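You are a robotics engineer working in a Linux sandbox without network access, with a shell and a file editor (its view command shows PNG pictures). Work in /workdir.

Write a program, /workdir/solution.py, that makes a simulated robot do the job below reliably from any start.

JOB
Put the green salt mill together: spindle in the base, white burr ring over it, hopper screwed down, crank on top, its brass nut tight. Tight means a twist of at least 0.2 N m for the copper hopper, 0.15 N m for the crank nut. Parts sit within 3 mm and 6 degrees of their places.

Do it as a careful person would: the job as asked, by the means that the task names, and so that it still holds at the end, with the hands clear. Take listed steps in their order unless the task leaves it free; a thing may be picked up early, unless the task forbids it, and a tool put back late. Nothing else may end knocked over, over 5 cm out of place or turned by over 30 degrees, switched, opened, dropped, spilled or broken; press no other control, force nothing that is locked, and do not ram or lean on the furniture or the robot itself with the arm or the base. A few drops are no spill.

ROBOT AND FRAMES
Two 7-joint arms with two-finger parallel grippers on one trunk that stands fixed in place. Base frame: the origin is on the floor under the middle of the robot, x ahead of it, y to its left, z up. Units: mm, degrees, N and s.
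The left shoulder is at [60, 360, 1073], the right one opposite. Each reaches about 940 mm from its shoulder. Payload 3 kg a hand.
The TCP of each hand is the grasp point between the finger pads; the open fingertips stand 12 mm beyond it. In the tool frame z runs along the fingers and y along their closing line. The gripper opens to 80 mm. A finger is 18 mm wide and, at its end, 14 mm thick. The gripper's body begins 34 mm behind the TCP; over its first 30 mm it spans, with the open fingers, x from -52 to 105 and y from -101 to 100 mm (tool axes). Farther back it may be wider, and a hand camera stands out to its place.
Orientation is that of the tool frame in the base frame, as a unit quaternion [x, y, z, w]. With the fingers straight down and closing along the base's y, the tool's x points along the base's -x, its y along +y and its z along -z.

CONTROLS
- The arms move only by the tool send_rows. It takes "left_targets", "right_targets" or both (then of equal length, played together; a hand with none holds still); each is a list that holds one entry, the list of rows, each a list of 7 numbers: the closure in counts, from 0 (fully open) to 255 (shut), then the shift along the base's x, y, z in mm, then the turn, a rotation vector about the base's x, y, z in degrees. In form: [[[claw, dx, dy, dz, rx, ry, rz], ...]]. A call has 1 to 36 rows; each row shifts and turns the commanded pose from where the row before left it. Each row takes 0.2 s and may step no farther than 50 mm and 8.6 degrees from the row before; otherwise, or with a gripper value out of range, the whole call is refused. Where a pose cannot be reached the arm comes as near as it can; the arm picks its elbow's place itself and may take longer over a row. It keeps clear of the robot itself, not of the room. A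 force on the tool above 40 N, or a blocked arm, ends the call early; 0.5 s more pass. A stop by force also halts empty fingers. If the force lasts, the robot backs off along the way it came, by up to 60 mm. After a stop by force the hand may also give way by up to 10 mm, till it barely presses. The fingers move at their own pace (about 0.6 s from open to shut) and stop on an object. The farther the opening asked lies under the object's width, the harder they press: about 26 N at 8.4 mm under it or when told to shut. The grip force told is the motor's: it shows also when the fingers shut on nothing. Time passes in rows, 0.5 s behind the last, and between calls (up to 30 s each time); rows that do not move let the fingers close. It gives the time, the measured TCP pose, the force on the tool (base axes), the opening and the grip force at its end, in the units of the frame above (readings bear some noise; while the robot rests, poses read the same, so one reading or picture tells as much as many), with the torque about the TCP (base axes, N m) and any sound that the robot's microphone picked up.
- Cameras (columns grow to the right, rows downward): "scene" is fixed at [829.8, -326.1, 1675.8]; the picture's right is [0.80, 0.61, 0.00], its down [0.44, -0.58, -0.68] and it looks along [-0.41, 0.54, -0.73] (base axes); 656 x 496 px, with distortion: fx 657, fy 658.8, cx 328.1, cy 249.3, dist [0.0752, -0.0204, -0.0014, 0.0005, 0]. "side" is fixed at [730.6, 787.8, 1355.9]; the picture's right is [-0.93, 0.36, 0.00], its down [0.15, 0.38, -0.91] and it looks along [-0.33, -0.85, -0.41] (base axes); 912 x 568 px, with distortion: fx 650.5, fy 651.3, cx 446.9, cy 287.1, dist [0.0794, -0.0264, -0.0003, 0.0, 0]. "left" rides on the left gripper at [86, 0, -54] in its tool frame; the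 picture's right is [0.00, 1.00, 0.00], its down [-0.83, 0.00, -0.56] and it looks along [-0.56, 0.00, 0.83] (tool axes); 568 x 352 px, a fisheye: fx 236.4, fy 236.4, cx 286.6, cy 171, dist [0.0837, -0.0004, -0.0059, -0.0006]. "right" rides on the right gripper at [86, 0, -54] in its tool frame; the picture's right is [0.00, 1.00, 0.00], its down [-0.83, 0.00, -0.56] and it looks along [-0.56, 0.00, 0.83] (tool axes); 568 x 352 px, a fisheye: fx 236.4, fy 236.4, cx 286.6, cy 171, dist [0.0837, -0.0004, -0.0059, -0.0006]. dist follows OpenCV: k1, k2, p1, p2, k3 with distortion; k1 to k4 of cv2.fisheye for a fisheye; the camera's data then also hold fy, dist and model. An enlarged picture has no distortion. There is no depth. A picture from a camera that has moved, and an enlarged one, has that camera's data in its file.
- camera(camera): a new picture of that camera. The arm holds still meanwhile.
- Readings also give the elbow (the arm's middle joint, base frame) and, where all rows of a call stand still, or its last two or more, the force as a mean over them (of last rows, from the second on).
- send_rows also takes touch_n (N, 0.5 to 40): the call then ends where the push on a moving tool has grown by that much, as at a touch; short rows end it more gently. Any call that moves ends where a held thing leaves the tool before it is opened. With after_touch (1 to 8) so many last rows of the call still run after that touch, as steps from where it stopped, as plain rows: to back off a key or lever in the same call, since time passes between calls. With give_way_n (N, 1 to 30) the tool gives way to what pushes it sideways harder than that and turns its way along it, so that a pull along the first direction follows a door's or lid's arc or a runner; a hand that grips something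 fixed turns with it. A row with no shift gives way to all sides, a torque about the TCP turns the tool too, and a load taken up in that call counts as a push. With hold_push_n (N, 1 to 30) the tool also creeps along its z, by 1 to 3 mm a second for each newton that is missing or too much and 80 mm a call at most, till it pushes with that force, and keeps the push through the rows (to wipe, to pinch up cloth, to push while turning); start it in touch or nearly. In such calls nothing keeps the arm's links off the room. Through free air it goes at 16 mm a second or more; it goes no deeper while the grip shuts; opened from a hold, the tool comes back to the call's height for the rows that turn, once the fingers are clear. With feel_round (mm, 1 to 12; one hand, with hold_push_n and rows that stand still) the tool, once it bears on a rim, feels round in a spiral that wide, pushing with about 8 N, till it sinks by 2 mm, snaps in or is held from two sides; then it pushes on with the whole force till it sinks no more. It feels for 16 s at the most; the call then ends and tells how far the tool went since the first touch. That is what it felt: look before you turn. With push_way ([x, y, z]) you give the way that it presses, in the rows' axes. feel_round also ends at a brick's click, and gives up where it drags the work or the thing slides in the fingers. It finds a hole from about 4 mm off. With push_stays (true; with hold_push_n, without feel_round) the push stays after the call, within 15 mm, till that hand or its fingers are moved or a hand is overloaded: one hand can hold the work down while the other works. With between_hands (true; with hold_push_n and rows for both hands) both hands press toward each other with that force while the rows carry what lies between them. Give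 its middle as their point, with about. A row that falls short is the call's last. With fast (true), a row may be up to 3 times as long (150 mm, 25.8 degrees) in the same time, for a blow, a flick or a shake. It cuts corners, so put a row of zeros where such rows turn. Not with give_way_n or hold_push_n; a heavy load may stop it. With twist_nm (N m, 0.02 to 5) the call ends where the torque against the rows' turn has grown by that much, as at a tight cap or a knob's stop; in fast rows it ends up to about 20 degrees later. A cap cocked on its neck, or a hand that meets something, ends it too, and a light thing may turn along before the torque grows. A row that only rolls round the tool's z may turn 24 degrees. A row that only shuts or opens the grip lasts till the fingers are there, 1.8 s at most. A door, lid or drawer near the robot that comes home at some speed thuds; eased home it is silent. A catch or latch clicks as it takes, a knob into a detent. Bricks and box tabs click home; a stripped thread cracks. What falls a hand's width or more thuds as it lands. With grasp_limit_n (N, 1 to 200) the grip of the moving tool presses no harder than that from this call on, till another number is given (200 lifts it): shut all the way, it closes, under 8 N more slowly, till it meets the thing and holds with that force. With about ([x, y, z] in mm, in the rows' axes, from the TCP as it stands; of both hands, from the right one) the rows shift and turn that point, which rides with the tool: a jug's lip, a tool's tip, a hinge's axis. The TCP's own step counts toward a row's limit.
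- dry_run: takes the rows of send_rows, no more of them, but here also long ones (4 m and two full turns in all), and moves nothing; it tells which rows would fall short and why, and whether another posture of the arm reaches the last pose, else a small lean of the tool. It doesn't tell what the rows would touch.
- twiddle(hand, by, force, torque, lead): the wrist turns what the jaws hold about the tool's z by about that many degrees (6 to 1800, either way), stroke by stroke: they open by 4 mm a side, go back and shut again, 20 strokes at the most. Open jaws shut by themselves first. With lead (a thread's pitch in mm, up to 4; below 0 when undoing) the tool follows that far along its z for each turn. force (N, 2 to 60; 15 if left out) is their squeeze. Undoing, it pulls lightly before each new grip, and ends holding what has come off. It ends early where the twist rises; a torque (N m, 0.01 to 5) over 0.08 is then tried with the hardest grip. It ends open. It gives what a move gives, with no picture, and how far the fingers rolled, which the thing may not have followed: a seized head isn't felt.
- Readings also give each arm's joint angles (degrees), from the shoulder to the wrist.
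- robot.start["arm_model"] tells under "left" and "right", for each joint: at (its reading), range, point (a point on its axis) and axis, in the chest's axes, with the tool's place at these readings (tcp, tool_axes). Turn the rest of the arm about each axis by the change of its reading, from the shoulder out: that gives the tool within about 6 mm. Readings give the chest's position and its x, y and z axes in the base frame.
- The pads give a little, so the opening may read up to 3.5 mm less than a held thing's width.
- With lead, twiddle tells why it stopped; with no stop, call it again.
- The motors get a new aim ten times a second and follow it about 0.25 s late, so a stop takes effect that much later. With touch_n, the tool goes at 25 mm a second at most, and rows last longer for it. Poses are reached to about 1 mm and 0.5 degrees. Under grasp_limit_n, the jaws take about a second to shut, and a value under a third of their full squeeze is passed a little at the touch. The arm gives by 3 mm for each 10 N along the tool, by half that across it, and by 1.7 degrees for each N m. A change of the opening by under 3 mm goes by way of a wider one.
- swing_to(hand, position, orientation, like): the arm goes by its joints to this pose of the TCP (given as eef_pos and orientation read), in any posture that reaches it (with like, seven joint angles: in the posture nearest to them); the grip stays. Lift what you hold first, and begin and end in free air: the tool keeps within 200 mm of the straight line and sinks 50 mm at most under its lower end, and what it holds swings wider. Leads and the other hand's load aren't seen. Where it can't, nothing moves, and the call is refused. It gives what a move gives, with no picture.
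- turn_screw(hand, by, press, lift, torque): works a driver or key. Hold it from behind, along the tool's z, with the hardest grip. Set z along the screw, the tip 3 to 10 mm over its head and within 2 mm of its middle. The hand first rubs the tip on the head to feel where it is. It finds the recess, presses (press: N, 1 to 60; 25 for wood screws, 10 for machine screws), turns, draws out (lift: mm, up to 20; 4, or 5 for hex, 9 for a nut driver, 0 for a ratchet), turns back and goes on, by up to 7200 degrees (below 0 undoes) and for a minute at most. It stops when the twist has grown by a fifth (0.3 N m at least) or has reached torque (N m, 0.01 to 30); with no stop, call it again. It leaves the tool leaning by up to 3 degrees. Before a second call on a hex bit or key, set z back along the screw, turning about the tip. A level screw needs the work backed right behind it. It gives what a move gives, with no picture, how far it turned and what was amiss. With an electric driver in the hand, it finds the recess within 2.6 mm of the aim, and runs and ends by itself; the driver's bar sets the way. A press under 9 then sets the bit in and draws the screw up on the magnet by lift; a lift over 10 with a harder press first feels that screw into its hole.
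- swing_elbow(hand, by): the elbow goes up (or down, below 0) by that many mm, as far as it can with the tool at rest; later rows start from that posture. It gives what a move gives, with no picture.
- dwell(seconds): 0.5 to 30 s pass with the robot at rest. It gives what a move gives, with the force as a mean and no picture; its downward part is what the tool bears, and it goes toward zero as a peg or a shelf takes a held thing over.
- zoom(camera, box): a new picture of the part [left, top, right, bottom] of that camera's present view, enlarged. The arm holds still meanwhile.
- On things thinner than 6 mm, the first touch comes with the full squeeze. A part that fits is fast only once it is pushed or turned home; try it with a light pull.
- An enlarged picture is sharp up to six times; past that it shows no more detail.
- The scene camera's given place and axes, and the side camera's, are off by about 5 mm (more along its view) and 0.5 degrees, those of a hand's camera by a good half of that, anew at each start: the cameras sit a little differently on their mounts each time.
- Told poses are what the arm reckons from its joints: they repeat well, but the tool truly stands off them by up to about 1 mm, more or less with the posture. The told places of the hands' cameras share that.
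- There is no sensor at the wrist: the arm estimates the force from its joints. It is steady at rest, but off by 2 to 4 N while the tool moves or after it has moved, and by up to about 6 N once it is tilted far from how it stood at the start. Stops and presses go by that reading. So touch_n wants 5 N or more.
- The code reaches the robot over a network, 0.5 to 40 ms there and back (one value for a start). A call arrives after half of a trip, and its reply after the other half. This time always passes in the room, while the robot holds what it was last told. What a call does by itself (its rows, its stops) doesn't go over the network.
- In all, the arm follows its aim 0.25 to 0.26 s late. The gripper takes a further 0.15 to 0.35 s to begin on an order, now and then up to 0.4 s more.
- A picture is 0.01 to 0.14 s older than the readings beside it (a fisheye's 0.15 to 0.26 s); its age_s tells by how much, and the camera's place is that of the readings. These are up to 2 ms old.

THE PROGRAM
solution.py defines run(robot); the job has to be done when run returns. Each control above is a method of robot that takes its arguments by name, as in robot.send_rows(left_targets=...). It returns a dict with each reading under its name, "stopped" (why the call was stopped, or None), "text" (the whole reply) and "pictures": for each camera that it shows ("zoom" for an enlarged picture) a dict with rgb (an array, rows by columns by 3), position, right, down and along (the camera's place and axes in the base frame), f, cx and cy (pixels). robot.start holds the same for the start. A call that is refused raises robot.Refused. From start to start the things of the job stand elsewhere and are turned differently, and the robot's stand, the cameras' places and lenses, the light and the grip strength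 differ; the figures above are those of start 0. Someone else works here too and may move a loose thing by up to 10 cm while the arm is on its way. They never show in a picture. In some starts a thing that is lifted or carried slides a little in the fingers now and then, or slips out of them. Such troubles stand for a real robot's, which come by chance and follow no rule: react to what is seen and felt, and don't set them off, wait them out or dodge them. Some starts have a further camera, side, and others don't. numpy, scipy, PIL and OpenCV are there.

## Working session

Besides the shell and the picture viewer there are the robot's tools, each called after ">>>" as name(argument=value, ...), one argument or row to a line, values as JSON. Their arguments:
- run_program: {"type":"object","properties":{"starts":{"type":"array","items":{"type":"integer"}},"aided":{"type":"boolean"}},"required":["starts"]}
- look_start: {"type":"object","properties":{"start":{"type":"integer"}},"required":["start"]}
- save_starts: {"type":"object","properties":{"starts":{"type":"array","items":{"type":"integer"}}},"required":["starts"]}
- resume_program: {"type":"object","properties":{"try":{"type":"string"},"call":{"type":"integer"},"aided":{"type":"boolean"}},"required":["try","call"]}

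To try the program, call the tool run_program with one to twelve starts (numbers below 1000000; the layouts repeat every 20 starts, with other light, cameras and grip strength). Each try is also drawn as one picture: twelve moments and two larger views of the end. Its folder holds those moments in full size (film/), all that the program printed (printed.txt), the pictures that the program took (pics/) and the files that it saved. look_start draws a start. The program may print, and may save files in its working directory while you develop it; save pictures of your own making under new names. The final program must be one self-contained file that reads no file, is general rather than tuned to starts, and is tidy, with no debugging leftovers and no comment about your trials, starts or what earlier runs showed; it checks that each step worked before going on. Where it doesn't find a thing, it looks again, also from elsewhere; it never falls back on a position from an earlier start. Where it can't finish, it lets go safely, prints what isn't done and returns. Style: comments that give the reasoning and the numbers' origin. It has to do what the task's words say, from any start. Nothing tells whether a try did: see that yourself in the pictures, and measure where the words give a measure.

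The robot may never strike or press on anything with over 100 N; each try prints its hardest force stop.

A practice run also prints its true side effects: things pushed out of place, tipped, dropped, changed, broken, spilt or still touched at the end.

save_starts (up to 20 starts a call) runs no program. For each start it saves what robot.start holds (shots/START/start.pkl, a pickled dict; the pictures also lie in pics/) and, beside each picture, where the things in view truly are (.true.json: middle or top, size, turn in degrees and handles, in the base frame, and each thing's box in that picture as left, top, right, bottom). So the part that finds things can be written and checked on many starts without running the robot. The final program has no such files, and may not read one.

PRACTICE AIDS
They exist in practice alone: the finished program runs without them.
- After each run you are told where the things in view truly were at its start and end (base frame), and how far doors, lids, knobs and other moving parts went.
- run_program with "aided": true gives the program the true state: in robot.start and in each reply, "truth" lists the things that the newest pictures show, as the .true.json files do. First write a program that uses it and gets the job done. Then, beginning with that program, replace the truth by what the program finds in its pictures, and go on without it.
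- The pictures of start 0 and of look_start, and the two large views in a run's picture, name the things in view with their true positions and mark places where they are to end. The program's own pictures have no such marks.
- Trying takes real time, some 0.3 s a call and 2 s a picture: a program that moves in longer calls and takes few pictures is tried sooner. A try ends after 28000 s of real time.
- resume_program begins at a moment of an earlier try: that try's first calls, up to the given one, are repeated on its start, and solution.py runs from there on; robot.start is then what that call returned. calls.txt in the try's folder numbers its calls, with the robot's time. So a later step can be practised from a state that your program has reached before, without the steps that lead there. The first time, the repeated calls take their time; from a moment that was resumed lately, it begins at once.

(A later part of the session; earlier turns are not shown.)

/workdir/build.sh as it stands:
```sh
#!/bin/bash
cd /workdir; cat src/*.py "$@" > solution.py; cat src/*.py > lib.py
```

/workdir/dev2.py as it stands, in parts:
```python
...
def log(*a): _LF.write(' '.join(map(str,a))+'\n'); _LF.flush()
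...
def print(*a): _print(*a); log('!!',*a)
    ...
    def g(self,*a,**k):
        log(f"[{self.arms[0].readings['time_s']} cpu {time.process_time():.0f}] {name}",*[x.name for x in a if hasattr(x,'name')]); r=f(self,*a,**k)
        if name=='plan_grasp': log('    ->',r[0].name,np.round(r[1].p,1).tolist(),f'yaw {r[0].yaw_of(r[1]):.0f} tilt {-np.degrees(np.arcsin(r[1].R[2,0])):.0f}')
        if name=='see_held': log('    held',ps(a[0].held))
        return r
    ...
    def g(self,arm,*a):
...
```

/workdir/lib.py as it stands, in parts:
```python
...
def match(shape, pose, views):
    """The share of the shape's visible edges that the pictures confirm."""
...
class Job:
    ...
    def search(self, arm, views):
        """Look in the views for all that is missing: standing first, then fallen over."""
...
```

```bash
cd /workdir && python3 - <<'E'
import glob,re
n=0
for f in sorted(glob.glob('runs/0*/log.txt')):
    L=open(f).read().split('\n'); picks=0; out=[]
    for i,l in enumerate(L):
        if "grasp_limit_n" in l and 'send_rows' in l:
            m=re.search(r'\[([\d.]+)\].*-> \[([-\d., ]+)\].*w=([\d.]+) gf=([\d.]+)',l); g=(float(m[1]),[float(x) for x in m[2].split(',')],m[3],m[4])
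        if re.match(r'\[.*\] insert',l): picks+=1
        if 'left the tool' in l:
            m=re.search(r'\[([\d.]+)\].*-> \[([-\d., ]+)\].*tilt (\d+)',l); p=[float(x) for x in m[2].split(',')]
            name=next((x for x in L[i+1:i+8] if x.startswith('!!')),'!! ?:').split(':')[0][3:].split()[-1]
            t=next((re.search(r"\('%s', \[([-\d., ]+)\], [-\d.]+, (\d+)"%name,x) for x in L[i:i+60] if re.search(r"\('%s', \["%name,x)),None)
            q=[float(x) for x in t[1].split(',')] if t else None
            out.append(f"{name} h={p[2]-g[1][2]:.0f} htilt {m[3]} gf={g[3]} -> "+(f"d={((q[0]-p[0])**2+(q[1]-p[1])**2)**.5:.0f} z={q[2]:.0f} tilt {t[2]}" if t else '?'))
    if picks>2 or out: print(f[5:-8],picks,'; '.join(out))
E
```

```text
Traceback (most recent call last):
  File "<stdin>", line 10, in <module>
TypeError: 'NoneType' object is not subscriptable
```

```bash
cd /workdir && cat > slips.py <<'E'
import glob,re,sys
for f in sorted(glob.glob('runs/'+(sys.argv[1] if len(sys.argv)>1 else '0*')+'/log.txt')):
    L=open(f).read().split('\n'); picks=0; out=[]; g=None
    for i,l in enumerate(L):
        if "grasp_limit_n" in l and 'send_rows' in l:
            m=re.search(r'\[([\d.]+)\].*-> \[([-\d., ]+)\].*w=([\d.]+) gf=([\d.]+)',l)
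            if m: g=(float(m[1]),[float(x) for x in m[2].split(',')],m[3],m[4])
        if re.match(r'\[.*\] pick',l): picks+=1
        if 'left the tool' in l and g:
            m=re.search(r'\[([\d.]+)\].*-> \[([-\d., ]+)\].*tilt (\d+)',l)
            if not m: continue
            p=[float(x) for x in m[2].split(',')]
            name=next((x for x in L[i+1:i+8] if x.startswith('!!')),'!! ?:').split(':')[0][3:].split()[-1]
            t=next((re.search(r"\('%s', \[([-\d., ]+)\], [-\d.]+, (\d+)"%name,x) for x in L[i:i+60] if re.search(r"\('%s', \["%name,x)),None) if name!='?' else None
            q=[float(x) for x in t[1].split(',')] if t else None
            out.append(f"{name} h={p[2]-g[1][2]:.0f} ht{m[3]} gf={g[3]} -> "+(f"d={((q[0]-p[0])**2+(q[1]-p[1])**2)**.5:.0f} z={q[2]:.0f} tilt {t[2]}" if t else '?'))
    if picks>2 or out: print(f[5:-8],picks,'; '.join(out))
E
python3 slips.py
```

```text
028_start0 8 
029_start0 11 crank h=142 ht0 gf=25.5 -> d=339 z=19 tilt 0
032_start0 7 
032_start1 9 ring h=16 ht42 gf=36.1 -> d=16 z=929 tilt 0; ring h=47 ht42 gf=36.0 -> d=2 z=929 tilt 0
033_start0 7 
033_start1 7 
033_start3 5 
033_start4 5 ring h=205 ht42 gf=33.8 -> d=33 z=929 tilt 0
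036_start10 6 hopper h=103 ht0 gf=43.6 -> d=69 z=947 tilt 91; hopper h=121 ht86 gf=42.7 -> d=2 z=1021 tilt 0
036_start14 5 
036_start17 4 
036_start2 8 
038_start17 13 crank h=57 ht0 gf=30.4 -> d=27 z=937 tilt 0; crank h=190 ht0 gf=29.5 -> d=17 z=937 tilt 0
038_start2 3 
038_start5 6 
038_start6 5 
039_start17 4 
039_start7 5 
039_start8 5 
040_start11 5 
040_start17 5 
040_start2 14 spindle h=16 ht42 gf=39.8 -> d=1 z=928 tilt 96; hopper h=57 ht0 gf=40.4 -> d=7 z=955 tilt 0; nut h=83 ht0 gf=39.8 -> d=24 z=929 tilt 135
040_start9 6 
041_start2 8 
042_start2 5 nut h=165 ht24 gf=40.4 -> d=387 z=930 tilt 90
048_start2 3 nut h=48 ht15 gf=39.7 -> d=35 z=930 tilt 90
049_start1 12 
049_start12 8 
049_start13 11 
049_start4 6 hopper h=129 ht0 gf=34.1 -> d=778 z=29 tilt 91
```

```bash
cd /workdir && grep -n " 25[5-9]\.[0-9] s" runs/049_start4/calls.txt | head -5; cat > x1.py <<'E'


def run(robot):
    F=FORCE
    r=robot.send_rows(right_targets=[[[255,0,0,0,0,0,0]]*3],grasp_limit_n=F); print(r['right_width'],r['right_grip_force'])
    robot.send_rows(right_targets=[[[255,0,0,5,0,0,0]]*3],touch_n=10)
    r=robot.send_rows(right_targets=[[[255,0,0,5,0,0,0]]*36]); print(r['right_eef_pos'],r['right_width'],r['stopped'],[l for l in r['text'].split('\n') if 'heard' in l])
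    robot.dwell(seconds=3)
E
sed 's/FORCE/8/' x1.py > x2.py; ./build.sh x2.py
```

```text
156:156 255.7 s send_rows
157:157 257.4 s send_rows
158:158 258.6 s send_rows
159:159 258.6 s dry_run
```

```bash
cd /workdir && ls && wc -l src/*.py && cat build.sh && cat x1.py
```

```text
ba.py
ba2.py
ba3.py
build.sh
dev.py
dev2.py
devtail.py
drops.py
e1.py
e10.py
e11.py
e12.py
e13.py
e14.py
e2.py
e3.py
e4.py
e5.py
e6.py
e7.py
e8.py
e9.py
ed.py
exp30.py
exp_lib.py
fits.py
geo.pkl
idx.json
lg.sh
lib.py
log.txt
mont.py
off.py
ov.py
pics
res.py
runs
sheet.py
shots
slips.py
solution.py
src
start0
survey.py
t1.py
t10.py
t11.py
t12.py
t13.py
t14.py
t15.py
t16.py
t17.py
t2.py
t3.py
t4.py
t5.py
t6.py
t7.py
t9.py
tl.py
v
vis0.py
x1.py
x2.py
   11 src/0_head.py
  198 src/1_geometry.py
  144 src/2_shapes.py
  298 src/3_vision.py
  251 src/4_arm.py
  169 src/5_table.py
  697 src/6_job.py
 1768 total
#!/bin/bash
cd /workdir; cat src/*.py "$@" > solution.py; cat src/*.py > lib.py


def run(robot):
    F=FORCE
    r=robot.send_rows(right_targets=[[[255,0,0,0,0,0,0]]*3],grasp_limit_n=F); print(r['right_width'],r['right_grip_force'])
    robot.send_rows(right_targets=[[[255,0,0,5,0,0,0]]*3],touch_n=10)
    r=robot.send_rows(right_targets=[[[255,0,0,5,0,0,0]]*36]); print(r['right_eef_pos'],r['right_width'],r['stopped'],[l for l in r['text'].split('\n') if 'heard' in l])
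    robot.dwell(seconds=3)
```

```bash
cd /workdir && cat src/0_head.py src/1_geometry.py src/2_shapes.py
```

```text
"""Put the salt mill together: spindle, burr ring, hopper, crank, nut."""
import contextlib
import itertools

import cv2
import numpy as np
from scipy.spatial.transform import Rotation

EX, EY, EZ = np.eye(3)


# ---------------------------------------------------------------------------
# Poses
# ---------------------------------------------------------------------------

def unit(v):
    v = np.asarray(v, float)
    return v / np.maximum(np.linalg.norm(v, axis=-1, keepdims=True), 1e-9)


def turn(vector):
    """Rotation matrix (or a stack of them) of a rotation vector in degrees."""
    return Rotation.from_rotvec(np.array(vector, float), degrees=True).as_matrix()


def turn_of(matrix):
    return Rotation.from_matrix(matrix).as_rotvec(degrees=True)


def angle_between(a, b):
    return float(np.degrees(np.arccos(np.clip(unit(a) @ unit(b), -1, 1))))


def swing(a, b):
    """The shortest rotation that takes direction a to direction b."""
    return turn(unit(np.cross(a, b)) * angle_between(a, b))


def bearing(v):
    return float(np.degrees(np.arctan2(v[1], v[0])))


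def heading(degrees):
    return turn(EZ * degrees) @ EX


def wrap(angle, period=360.0):
    return (angle + period / 2) % period - period / 2


def apart(a, b):
    """Distance seen from above."""
    return float(np.hypot(a[0] - b[0], a[1] - b[1]))


class Pose:
    """A place p and axes R. Called with points, it takes them to the parent frame."""

    def __init__(self, p=(0, 0, 0), R=np.eye(3)):
        self.p, self.R = np.array(p, float), np.array(R, float)

    def __call__(self, points):
        return np.asarray(points, float) @ self.R.T + self.p

    def __matmul__(self, other):
        return Pose(self(other.p), self.R @ other.R)

    def inverse(self):
        return Pose(-self.R.T @ self.p, self.R.T)

    def shifted(self, by):
        return Pose(self.p + by, self.R)

    def turned(self, vector, about):
        R = turn(vector)
        return Pose(R @ (self.p - about) + about, R @ self.R)

    @property
    def axis(self):
        return self.R[:, 2]


def raised(pose, height):
    """The pose at that height, if it is lower."""
    return pose.shifted(EZ * max(0, height - pose.p[2]))


def turn_between(a, b):
    return float(np.linalg.norm(turn_of(a.R @ b.R.T)))


# ---------------------------------------------------------------------------
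# What the parts look like (mm; each in its own frame, z up from its foot).
# All sizes were measured from enlarged hand camera pictures.
# ---------------------------------------------------------------------------

class Shape:
    """A thing as the edges that a camera sees of it.

    bodies: (x, outline) of solids of revolution; they hide what is behind them
    rims:   (x, radius, z) of circular edges
    flanks: (x, r0, z0, r1, z1) of cylinders and cones, seen by their two sides
    lines:  (from, to) of straight edges
    boxes:  (low corner, high corner) of further solids
    """
    CELL = 0.125

    def __init__(self, bodies=(), rims=(), flanks=(), lines=(), boxes=()):
        self.bodies, self.rims, self.flanks = list(bodies), list(rims), list(flanks)
        self.boxes = boxes
        self.sections = [(x, self._filled(outline)) for x, outline in bodies]
        self.cloud = self._surface()
        points, tangents = [np.zeros((0, 3))], [np.zeros((0, 3))]
        for x, r, z in rims:
            a = np.linspace(0, 2 * np.pi, int(np.clip(4 * r, 12, 100)), endpoint=False)
            points.append(np.c_[x + r * np.cos(a), r * np.sin(a), z + 0 * a])
            tangents.append(np.c_[-np.sin(a), np.cos(a), 0 * a])
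        for a, b in lines:
            along = self._along(a, b)
            points.append(along[0])
            tangents.append(along[1])
        self.points, self.tangents = np.vstack(points), np.vstack(tangents)

    @staticmethod
    def _along(a, b):
        a, b = np.array(a, float), np.array(b, float)
        n = int(np.clip(np.linalg.norm(b - a) / 1.2, 5, 40))
        return a + (np.arange(n)[:, None] + 1) / (n + 1) * (b - a), np.tile(unit(b - a), (n, 1))

    def _filled(self, outline):
        """The body's section, shrunk by 0.4 mm so that it does not hide its own edges."""
        corners = np.round(np.array(outline) / self.CELL).astype(np.int32)
        width, height = corners.max(0) + 2
        half = cv2.fillPoly(np.zeros((height, width), np.uint8), [corners], 1)
        whole = cv2.erode(np.hstack([half[:, ::-1], half]), np.ones((7, 7)), borderValue=0)
        return whole[:, width:] > 0

    def _surface(self):
        """Points about 5 mm apart all over the solids, for judging clearance."""
        points = [np.zeros((0, 3))]
        for x, outline in self.bodies:
            for a, b in zip(outline, outline[1:] + outline[:1]):
                for r, z in np.linspace(a, b, 1 + int(np.hypot(*np.subtract(a, b)) / 5), False):
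                    around = np.linspace(0, 2 * np.pi, 4 + int(1.3 * r), False)
                    points.append(np.c_[x + r * np.cos(around), r * np.sin(around), z + 0 * around])
        for low, high in self.boxes:
            ticks = [np.linspace(a, b, 2 + int((b - a) / 6)) for a, b in zip(low, high)]
            points.append(np.reshape(np.meshgrid(*ticks), (3, -1)).T)
        return np.vstack(points)

    def topped(self, other, height):
        """This shape with another round one on the same axis, its foot at that height."""
        return Shape(
            self.bodies + [(x, [(r, z + height) for r, z in outline]) for x, outline in other.bodies],
            self.rims + [(x, r, z + height) for x, r, z in other.rims],
            self.flanks + [(x, r0, z0 + height, r1, z1 + height) for x, r0, z0, r1, z1 in other.flanks])

    def hides(self, points, eye):
        way = unit(eye - points)
        hidden = np.zeros(len(points), bool)
        for x, section in self.sections:
            nearest = ((np.array([x, 0, 0]) - points)[:, :2] * way[:, :2]).sum(1)
            nearest /= np.maximum((way[:, :2] ** 2).sum(1), 1e-6)
            first = np.clip(nearest - 90, 0.5, 60)
            steps = (first[:, None] + np.arange(0, 150, 0.75))[..., None]
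            q = (points[:, None] + steps * way[:, None]).astype(np.float32) / self.CELL
            r = np.hypot(q[..., 0] - x / self.CELL, q[..., 1]).astype(int)
            z = q[..., 2].astype(int)
            hidden |= section[np.clip(z, 0, len(section) - 1),
                              np.minimum(r, section.shape[1] - 1)].any(1)
        for low, high in self.boxes:
            with np.errstate(divide="ignore", invalid="ignore"):
                a, b = (np.array(low) - points) / way, (np.array(high) - points) / way
            enters, leaves = np.minimum(a, b).max(1), np.maximum(a, b).min(1)
            hidden |= leaves > np.maximum(enters, 0) + 0.5
        return hidden

    def edges(self, pose, eye, blockers=()):
        """Points and tangents, in the shape's frame, of the edges in sight of the eye."""
        own_eye = pose.inverse()(eye)
        points, tangents = [self.points], [self.tangents]
        for x, r0, z0, r1, z1 in self.flanks:
            dx, dy, height = own_eye - (x, 0, z0)
            grazing = (r0 + (r1 - r0) * height / (z1 - z0)) / max(np.hypot(dx, dy), 1e-6)
            for side in (-1, 1) if abs(grazing) < 1 else ():
                a = np.arctan2(dy, dx) + side * np.arccos(grazing)
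                along = self._along((x + r0 * np.cos(a), r0 * np.sin(a), z0),
                                    (x + r1 * np.cos(a), r1 * np.sin(a), z1))
                points.append(along[0])
                tangents.append(along[1])
        points, tangents = np.vstack(points), np.vstack(tangents)
        seen = ~self.hides(points, own_eye)
        for shape, place in blockers:
            seen &= ~shape.hides((place.inverse() @ pose)(points), place.inverse()(eye))
        return points[seen], tangents[seen]


def polygon(sides, across_flats, z):
    """Its edges; two of them lie across x."""
    radius = across_flats / 2 / np.cos(np.pi / sides)
    corners = [heading(360 / sides * (k + 0.5)) * radius + EZ * z for k in range(sides + 1)]
    return list(zip(corners, corners[1:]))


def prism(sides, across_flats, low, high):
    foot = polygon(sides, across_flats, low)
    return foot + polygon(sides, across_flats, high) + [(a, a + EZ * (high - low)) for a, _ in foot]


BASE = Shape(
    bodies=[(0, [(0, 0), (54, 0), (55, 1), (55, 9), (40, 22), (32, 40), (32, 59), (25, 59),
                 (25, 69), (24, 70), (21.5, 70), (20.5, 69), (20.5, 56), (5.5, 56), (4.3, 55),
                 (4.3, 40), (0, 40)])],
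    rims=[(0, 54.7, 0.8), (0, 54.9, 9.2), (0, 31.9, 59), (0, 25, 68.9), (0, 24, 70),
          (0, 21.5, 70), (0, 20.4, 68.9), (0, 20.5, 56), (0, 5.5, 56), (0, 4.3, 54.9)],
    flanks=[(0, 32, 40, 32, 59)])
SPINDLE = Shape(
    bodies=[(0, [(0, 0), (3, 0), (4, 1), (4, 13), (15, 13), (8, 33), (6, 33), (6, 97.6),
                 (4, 97.6), (4, 107), (3, 107), (3, 115.6), (2, 116.7), (0, 116.7)])],
    rims=[(0, 15.05, 13.1), (0, 6, 33), (0, 6, 97.6), (0, 4.3, 106.7), (0, 1.9, 116.7)],
    flanks=[(0, 4, 1, 4, 13), (0, 15, 13, 9.3, 33), (0, 6, 33, 6, 97.6),
            (0, 4.3, 97.6, 4.3, 106), (0, 2.9, 108, 2.9, 115)])
RING = Shape(
    bodies=[(0, [(15.5, 0), (19, 0), (20, 1), (20, 21), (19.3, 22), (16, 22), (12, 12)])],
    rims=[(0, 20, 1), (0, 20, 21), (0, 19.3, 22), (0, 15.95, 22)],
    flanks=[(0, 20, 1, 20, 21)])
HOPPER = Shape(
    bodies=[(0, [(25.5, 0), (29, 0), (29, 17), (27.5, 20), (27.5, 70), (28.5, 72), (27.8, 74),
                 (25.7, 74), (25.7, 30), (16, 14), (25.5, 12)])],
    rims=[(0, 29, 0), (0, 28.45, 71.9), (0, 27.8, 74), (0, 25.75, 74), (0, 10.5, 74),
          (0, 6.6, 74)],
    flanks=[(0, 29, 0, 29, 17), (0, 27.45, 20, 27.45, 70)])
NUT = Shape(
    bodies=[(0, [(4.2, 0), (11.6, 0), (12, 1), (12, 12), (7, 17), (0, 17), (0, 12), (3.1, 12),
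                 (3.1, 1.1)])],
    rims=[(0, 11.6, 0.2), (0, 12, 12), (0, 7, 17), (0, 4.2, 0), (0, 3.1, 1.1)],
    flanks=[(0, 12, 1, 12, 12), (0, 12, 12, 7, 17)])
# The spindle's upper end alone: shaft, hexagon and threaded tip.
SPINDLE_END = Shape(
    bodies=[(0, [(0, 60), (6, 60), (6, 97.6), (4.1, 97.6), (4.1, 106.5), (2.9, 107.6),
                 (2.9, 115.6), (2, 116.7), (0, 116.7)])],
    rims=[(0, 6, 97.6), (0, 2, 116.7)],
    flanks=[(0, 6, 90, 6, 97.6), (0, 2.9, 108, 2.9, 115)],
    lines=prism(6, 8.1, 97.7, 106.7) + polygon(6, 6.7, 107.7))
# The crank's frame is at its hub, x along its arm.
KNOB_X = 80.0
CRANK = Shape(
    bodies=[(0, [(4.5, 0), (11, 0), (11, 10.2), (4.5, 10.2)]),
            (KNOB_X, [(0, 4), (6.5, 4), (7, 12), (11.3, 19), (11.3, 31), (6, 37), (0, 38)])],
    boxes=[((8, -5.7, 0.3), (86.7, 5.7, 3.9))],
    rims=[(0, 10.95, 0), (0, 10.95, 10.2), (KNOB_X, 11.3, 31)],
    flanks=[(0, 10.95, 0, 10.95, 10.2), (KNOB_X, 11.3, 20, 11.3, 31)],
    lines=polygon(6, 8.4, 10.2)
    + [((10, y, z), (87, y, z)) for y in (-6, 6) for z in (0, 4.2)]
    + [((87.1, -6, z), (87.1, 6, z)) for z in (0, 4.2)])
HUB = Shape(CRANK.bodies[:1], CRANK.rims[:2], CRANK.flanks[:1])
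BLOCK = Shape(boxes=[((-27.7, -27.7, 0), (27.7, 27.7, 19.8))], rims=[(0, 4.5, 20)],
              lines=prism(4, 56, 0, 20))


class Part:
    """A part of the mill.

    tint:  its colour against the table's as log(red / green), log(blue / green)
    width: what the fingers close on
    grips: how far up from its foot the middle of the pads may be, the best first
    entry: the height of its foot over the table just before it meets the mill
    lands: that height once it bears on the mill, and seat: in the finished mill
    play:  how far off the axis it may be and still find its way in
    fallen: the tilts at which it can come to rest after a fall, that on its side first
    """

    def __init__(self, name, shape, tint, width=0, grips=(), entry=0, lands=0, seat=0, play=0,
                 fallen=()):
        self.name, self.shape, self.tint, self.fallen = name, shape, tint, fallen
        self.width, self.grips = width, grips
        self.entry, self.lands, self.seat, self.play = entry, lands, seat, play
        self.round = not shape.boxes
        self.box = shape.cloud.min(0), shape.cloud.max(0)
        self.middle = np.mean(self.box, axis=0)
        self.radius = float(np.linalg.norm(shape.cloud - self.middle, axis=1).max())
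        self.height = float(shape.cloud[:, 2].max())
        # True shapes match 0.7 to 0.95 of their edges and chance arrangements under 0.5;
        # the mirroring spindle and the mill with its faint rims match less, truly and by chance.
        self.sure = 0.45 if name in ("spindle", "mill") else 0.55

    def resting(self, tilt):
        """Its pose when it rests at that tilt with its middle over the origin."""
        pose = Pose(R=turn(EX * tilt))
        return pose.shifted(-np.r_[pose(self.middle)[:2], pose(self.shape.cloud)[:, 2].min()])


GREEN, COPPER, BRASS, PLAIN = (-0.37, -0.29), (0.44, -0.39), (0.18, -0.52), (0.02, -0.03)
# The spindle's cone stands on the pocket's floor (56), its pin 13 below; the ring is on that
# floor too; the hopper on the shoulder; the crank on the shaft's end; the nut on the crank.
# Hopper and nut land on their threads, 3.2 turns of 2 mm and 5.5 turns of 1 mm above their seats.
spindle = Part("spindle", SPINDLE, PLAIN, 12, (86, 76, 66, 56, 44), 63, 43, 43, 2.2, fallen=(96.1,))
ring = Part("burr ring", RING, PLAIN, 40, (20, 15), 76, 56, 56, 1.0, fallen=(90,))
hopper = Part("hopper", HOPPER, COPPER, 55, (61,), 100, 66, 59.5, 1.0, fallen=(90.4,))
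crank = Part("crank", CRANK, PLAIN, 22, (8,), 164, 140.6, 140.6, 0.9)
nut = Part("nut", NUT, BRASS, 24, (8,), 165, 156.3, 150.8, 1.0, fallen=(90, 135, 180))
PARTS = (spindle, ring, hopper, crank, nut)
# No part of the mill, but it stands among them and the fingers must keep clear of it.
block = Part("wooden block", BLOCK, (0.24, -0.34))

# The dark pads run from 5 mm behind the TCP to the fingertips, so their middle is here:
PAD_MIDDLE = 3.5


def pad_edges(width):
    """The outlines of both pads as the hand's camera sees them, in the tool frame."""
    lines = [((8.75, 9.3, -5.2), (8.75, 9.3, 7.8)), ((8.75, 8.15, -5.2), (-8.75, 8.15, -5.2)),
             ((-8.75, 1, -5.2), (-8.75, 8.15, -5.2)), ((8.75, 1, -5.2), (8.75, 8.15, -5.2)),
             ((8.75, 2, 9.85), (8.75, 12, 9.85))]
    return Shape(lines=[[(x, side * (width / 2 + y), z) for x, y, z in line]
                        for line in lines for side in (-1, 1)])


# Boxes in the tool frame: the palm; then a box on its side, the camera, its stalk, the wrist.
PALM = [((-21, -102, -100), (21, 102, -35)), ((-28, -102, -100), (28, 102, -52))]
BODY = PALM + [((-53, -18, -84), (-21, 18, -43)), ((68, -16, -76), (96, 16, -34)),
               ((96, -16, -76), (106, 16, -44)), ((28, -8, -100), (70, 8, -62)),
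               ((-45, -32, -300), (45, 32, -98)), ((-32, -70, -300), (32, 95, -98))]


def fingers(width):
    boxes = []
    for side in (-1, 1):
        for x, y0, y1, z0, z1 in ((9, 0, 14, -5, 12), (11, 8, 27, -35, -5)):
            ys = sorted((side * (width / 2 + y0), side * (width / 2 + y1)))
            boxes.append(((-x, ys[0], z0), (x, ys[1], z1)))
    return boxes


def low_points(width):
    """Points under each fingertip, the box on the palm and the camera, with 3 mm to spare."""
    def grid(xs, ys, z):
        return np.array(list(itertools.product(np.linspace(*xs, 6), np.linspace(*ys, 6), [z])))
    return [*(grid((-12, 12), (side * width / 2, side * (width / 2 + 18)), 12) for side in (-1, 1)),
            grid((-60, -40), (-22, 22), -44), grid((80, 109), (-19, 19), -40)]


def corners(boxes):
    return np.array([corner for low, high in boxes for corner in itertools.product(*zip(low, high))])


def gap(boxes, hands, cloud):
    """The least distance (up to 25 mm) from a cloud of points to the boxes of a hand's poses."""
    low, high = np.array(boxes, np.float32).transpose(1, 0, 2)
    points = np.vstack([hand.inverse()(cloud) for hand in hands]).astype(np.float32)
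    points = points[((points > low.min(0) - 25) & (points < high.max(0) + 25)).all(1), None]
    outside = np.maximum(np.maximum(low - points, points - high), 0)
    return float(np.sqrt((outside ** 2).sum(2).min(initial=25 ** 2)))
```

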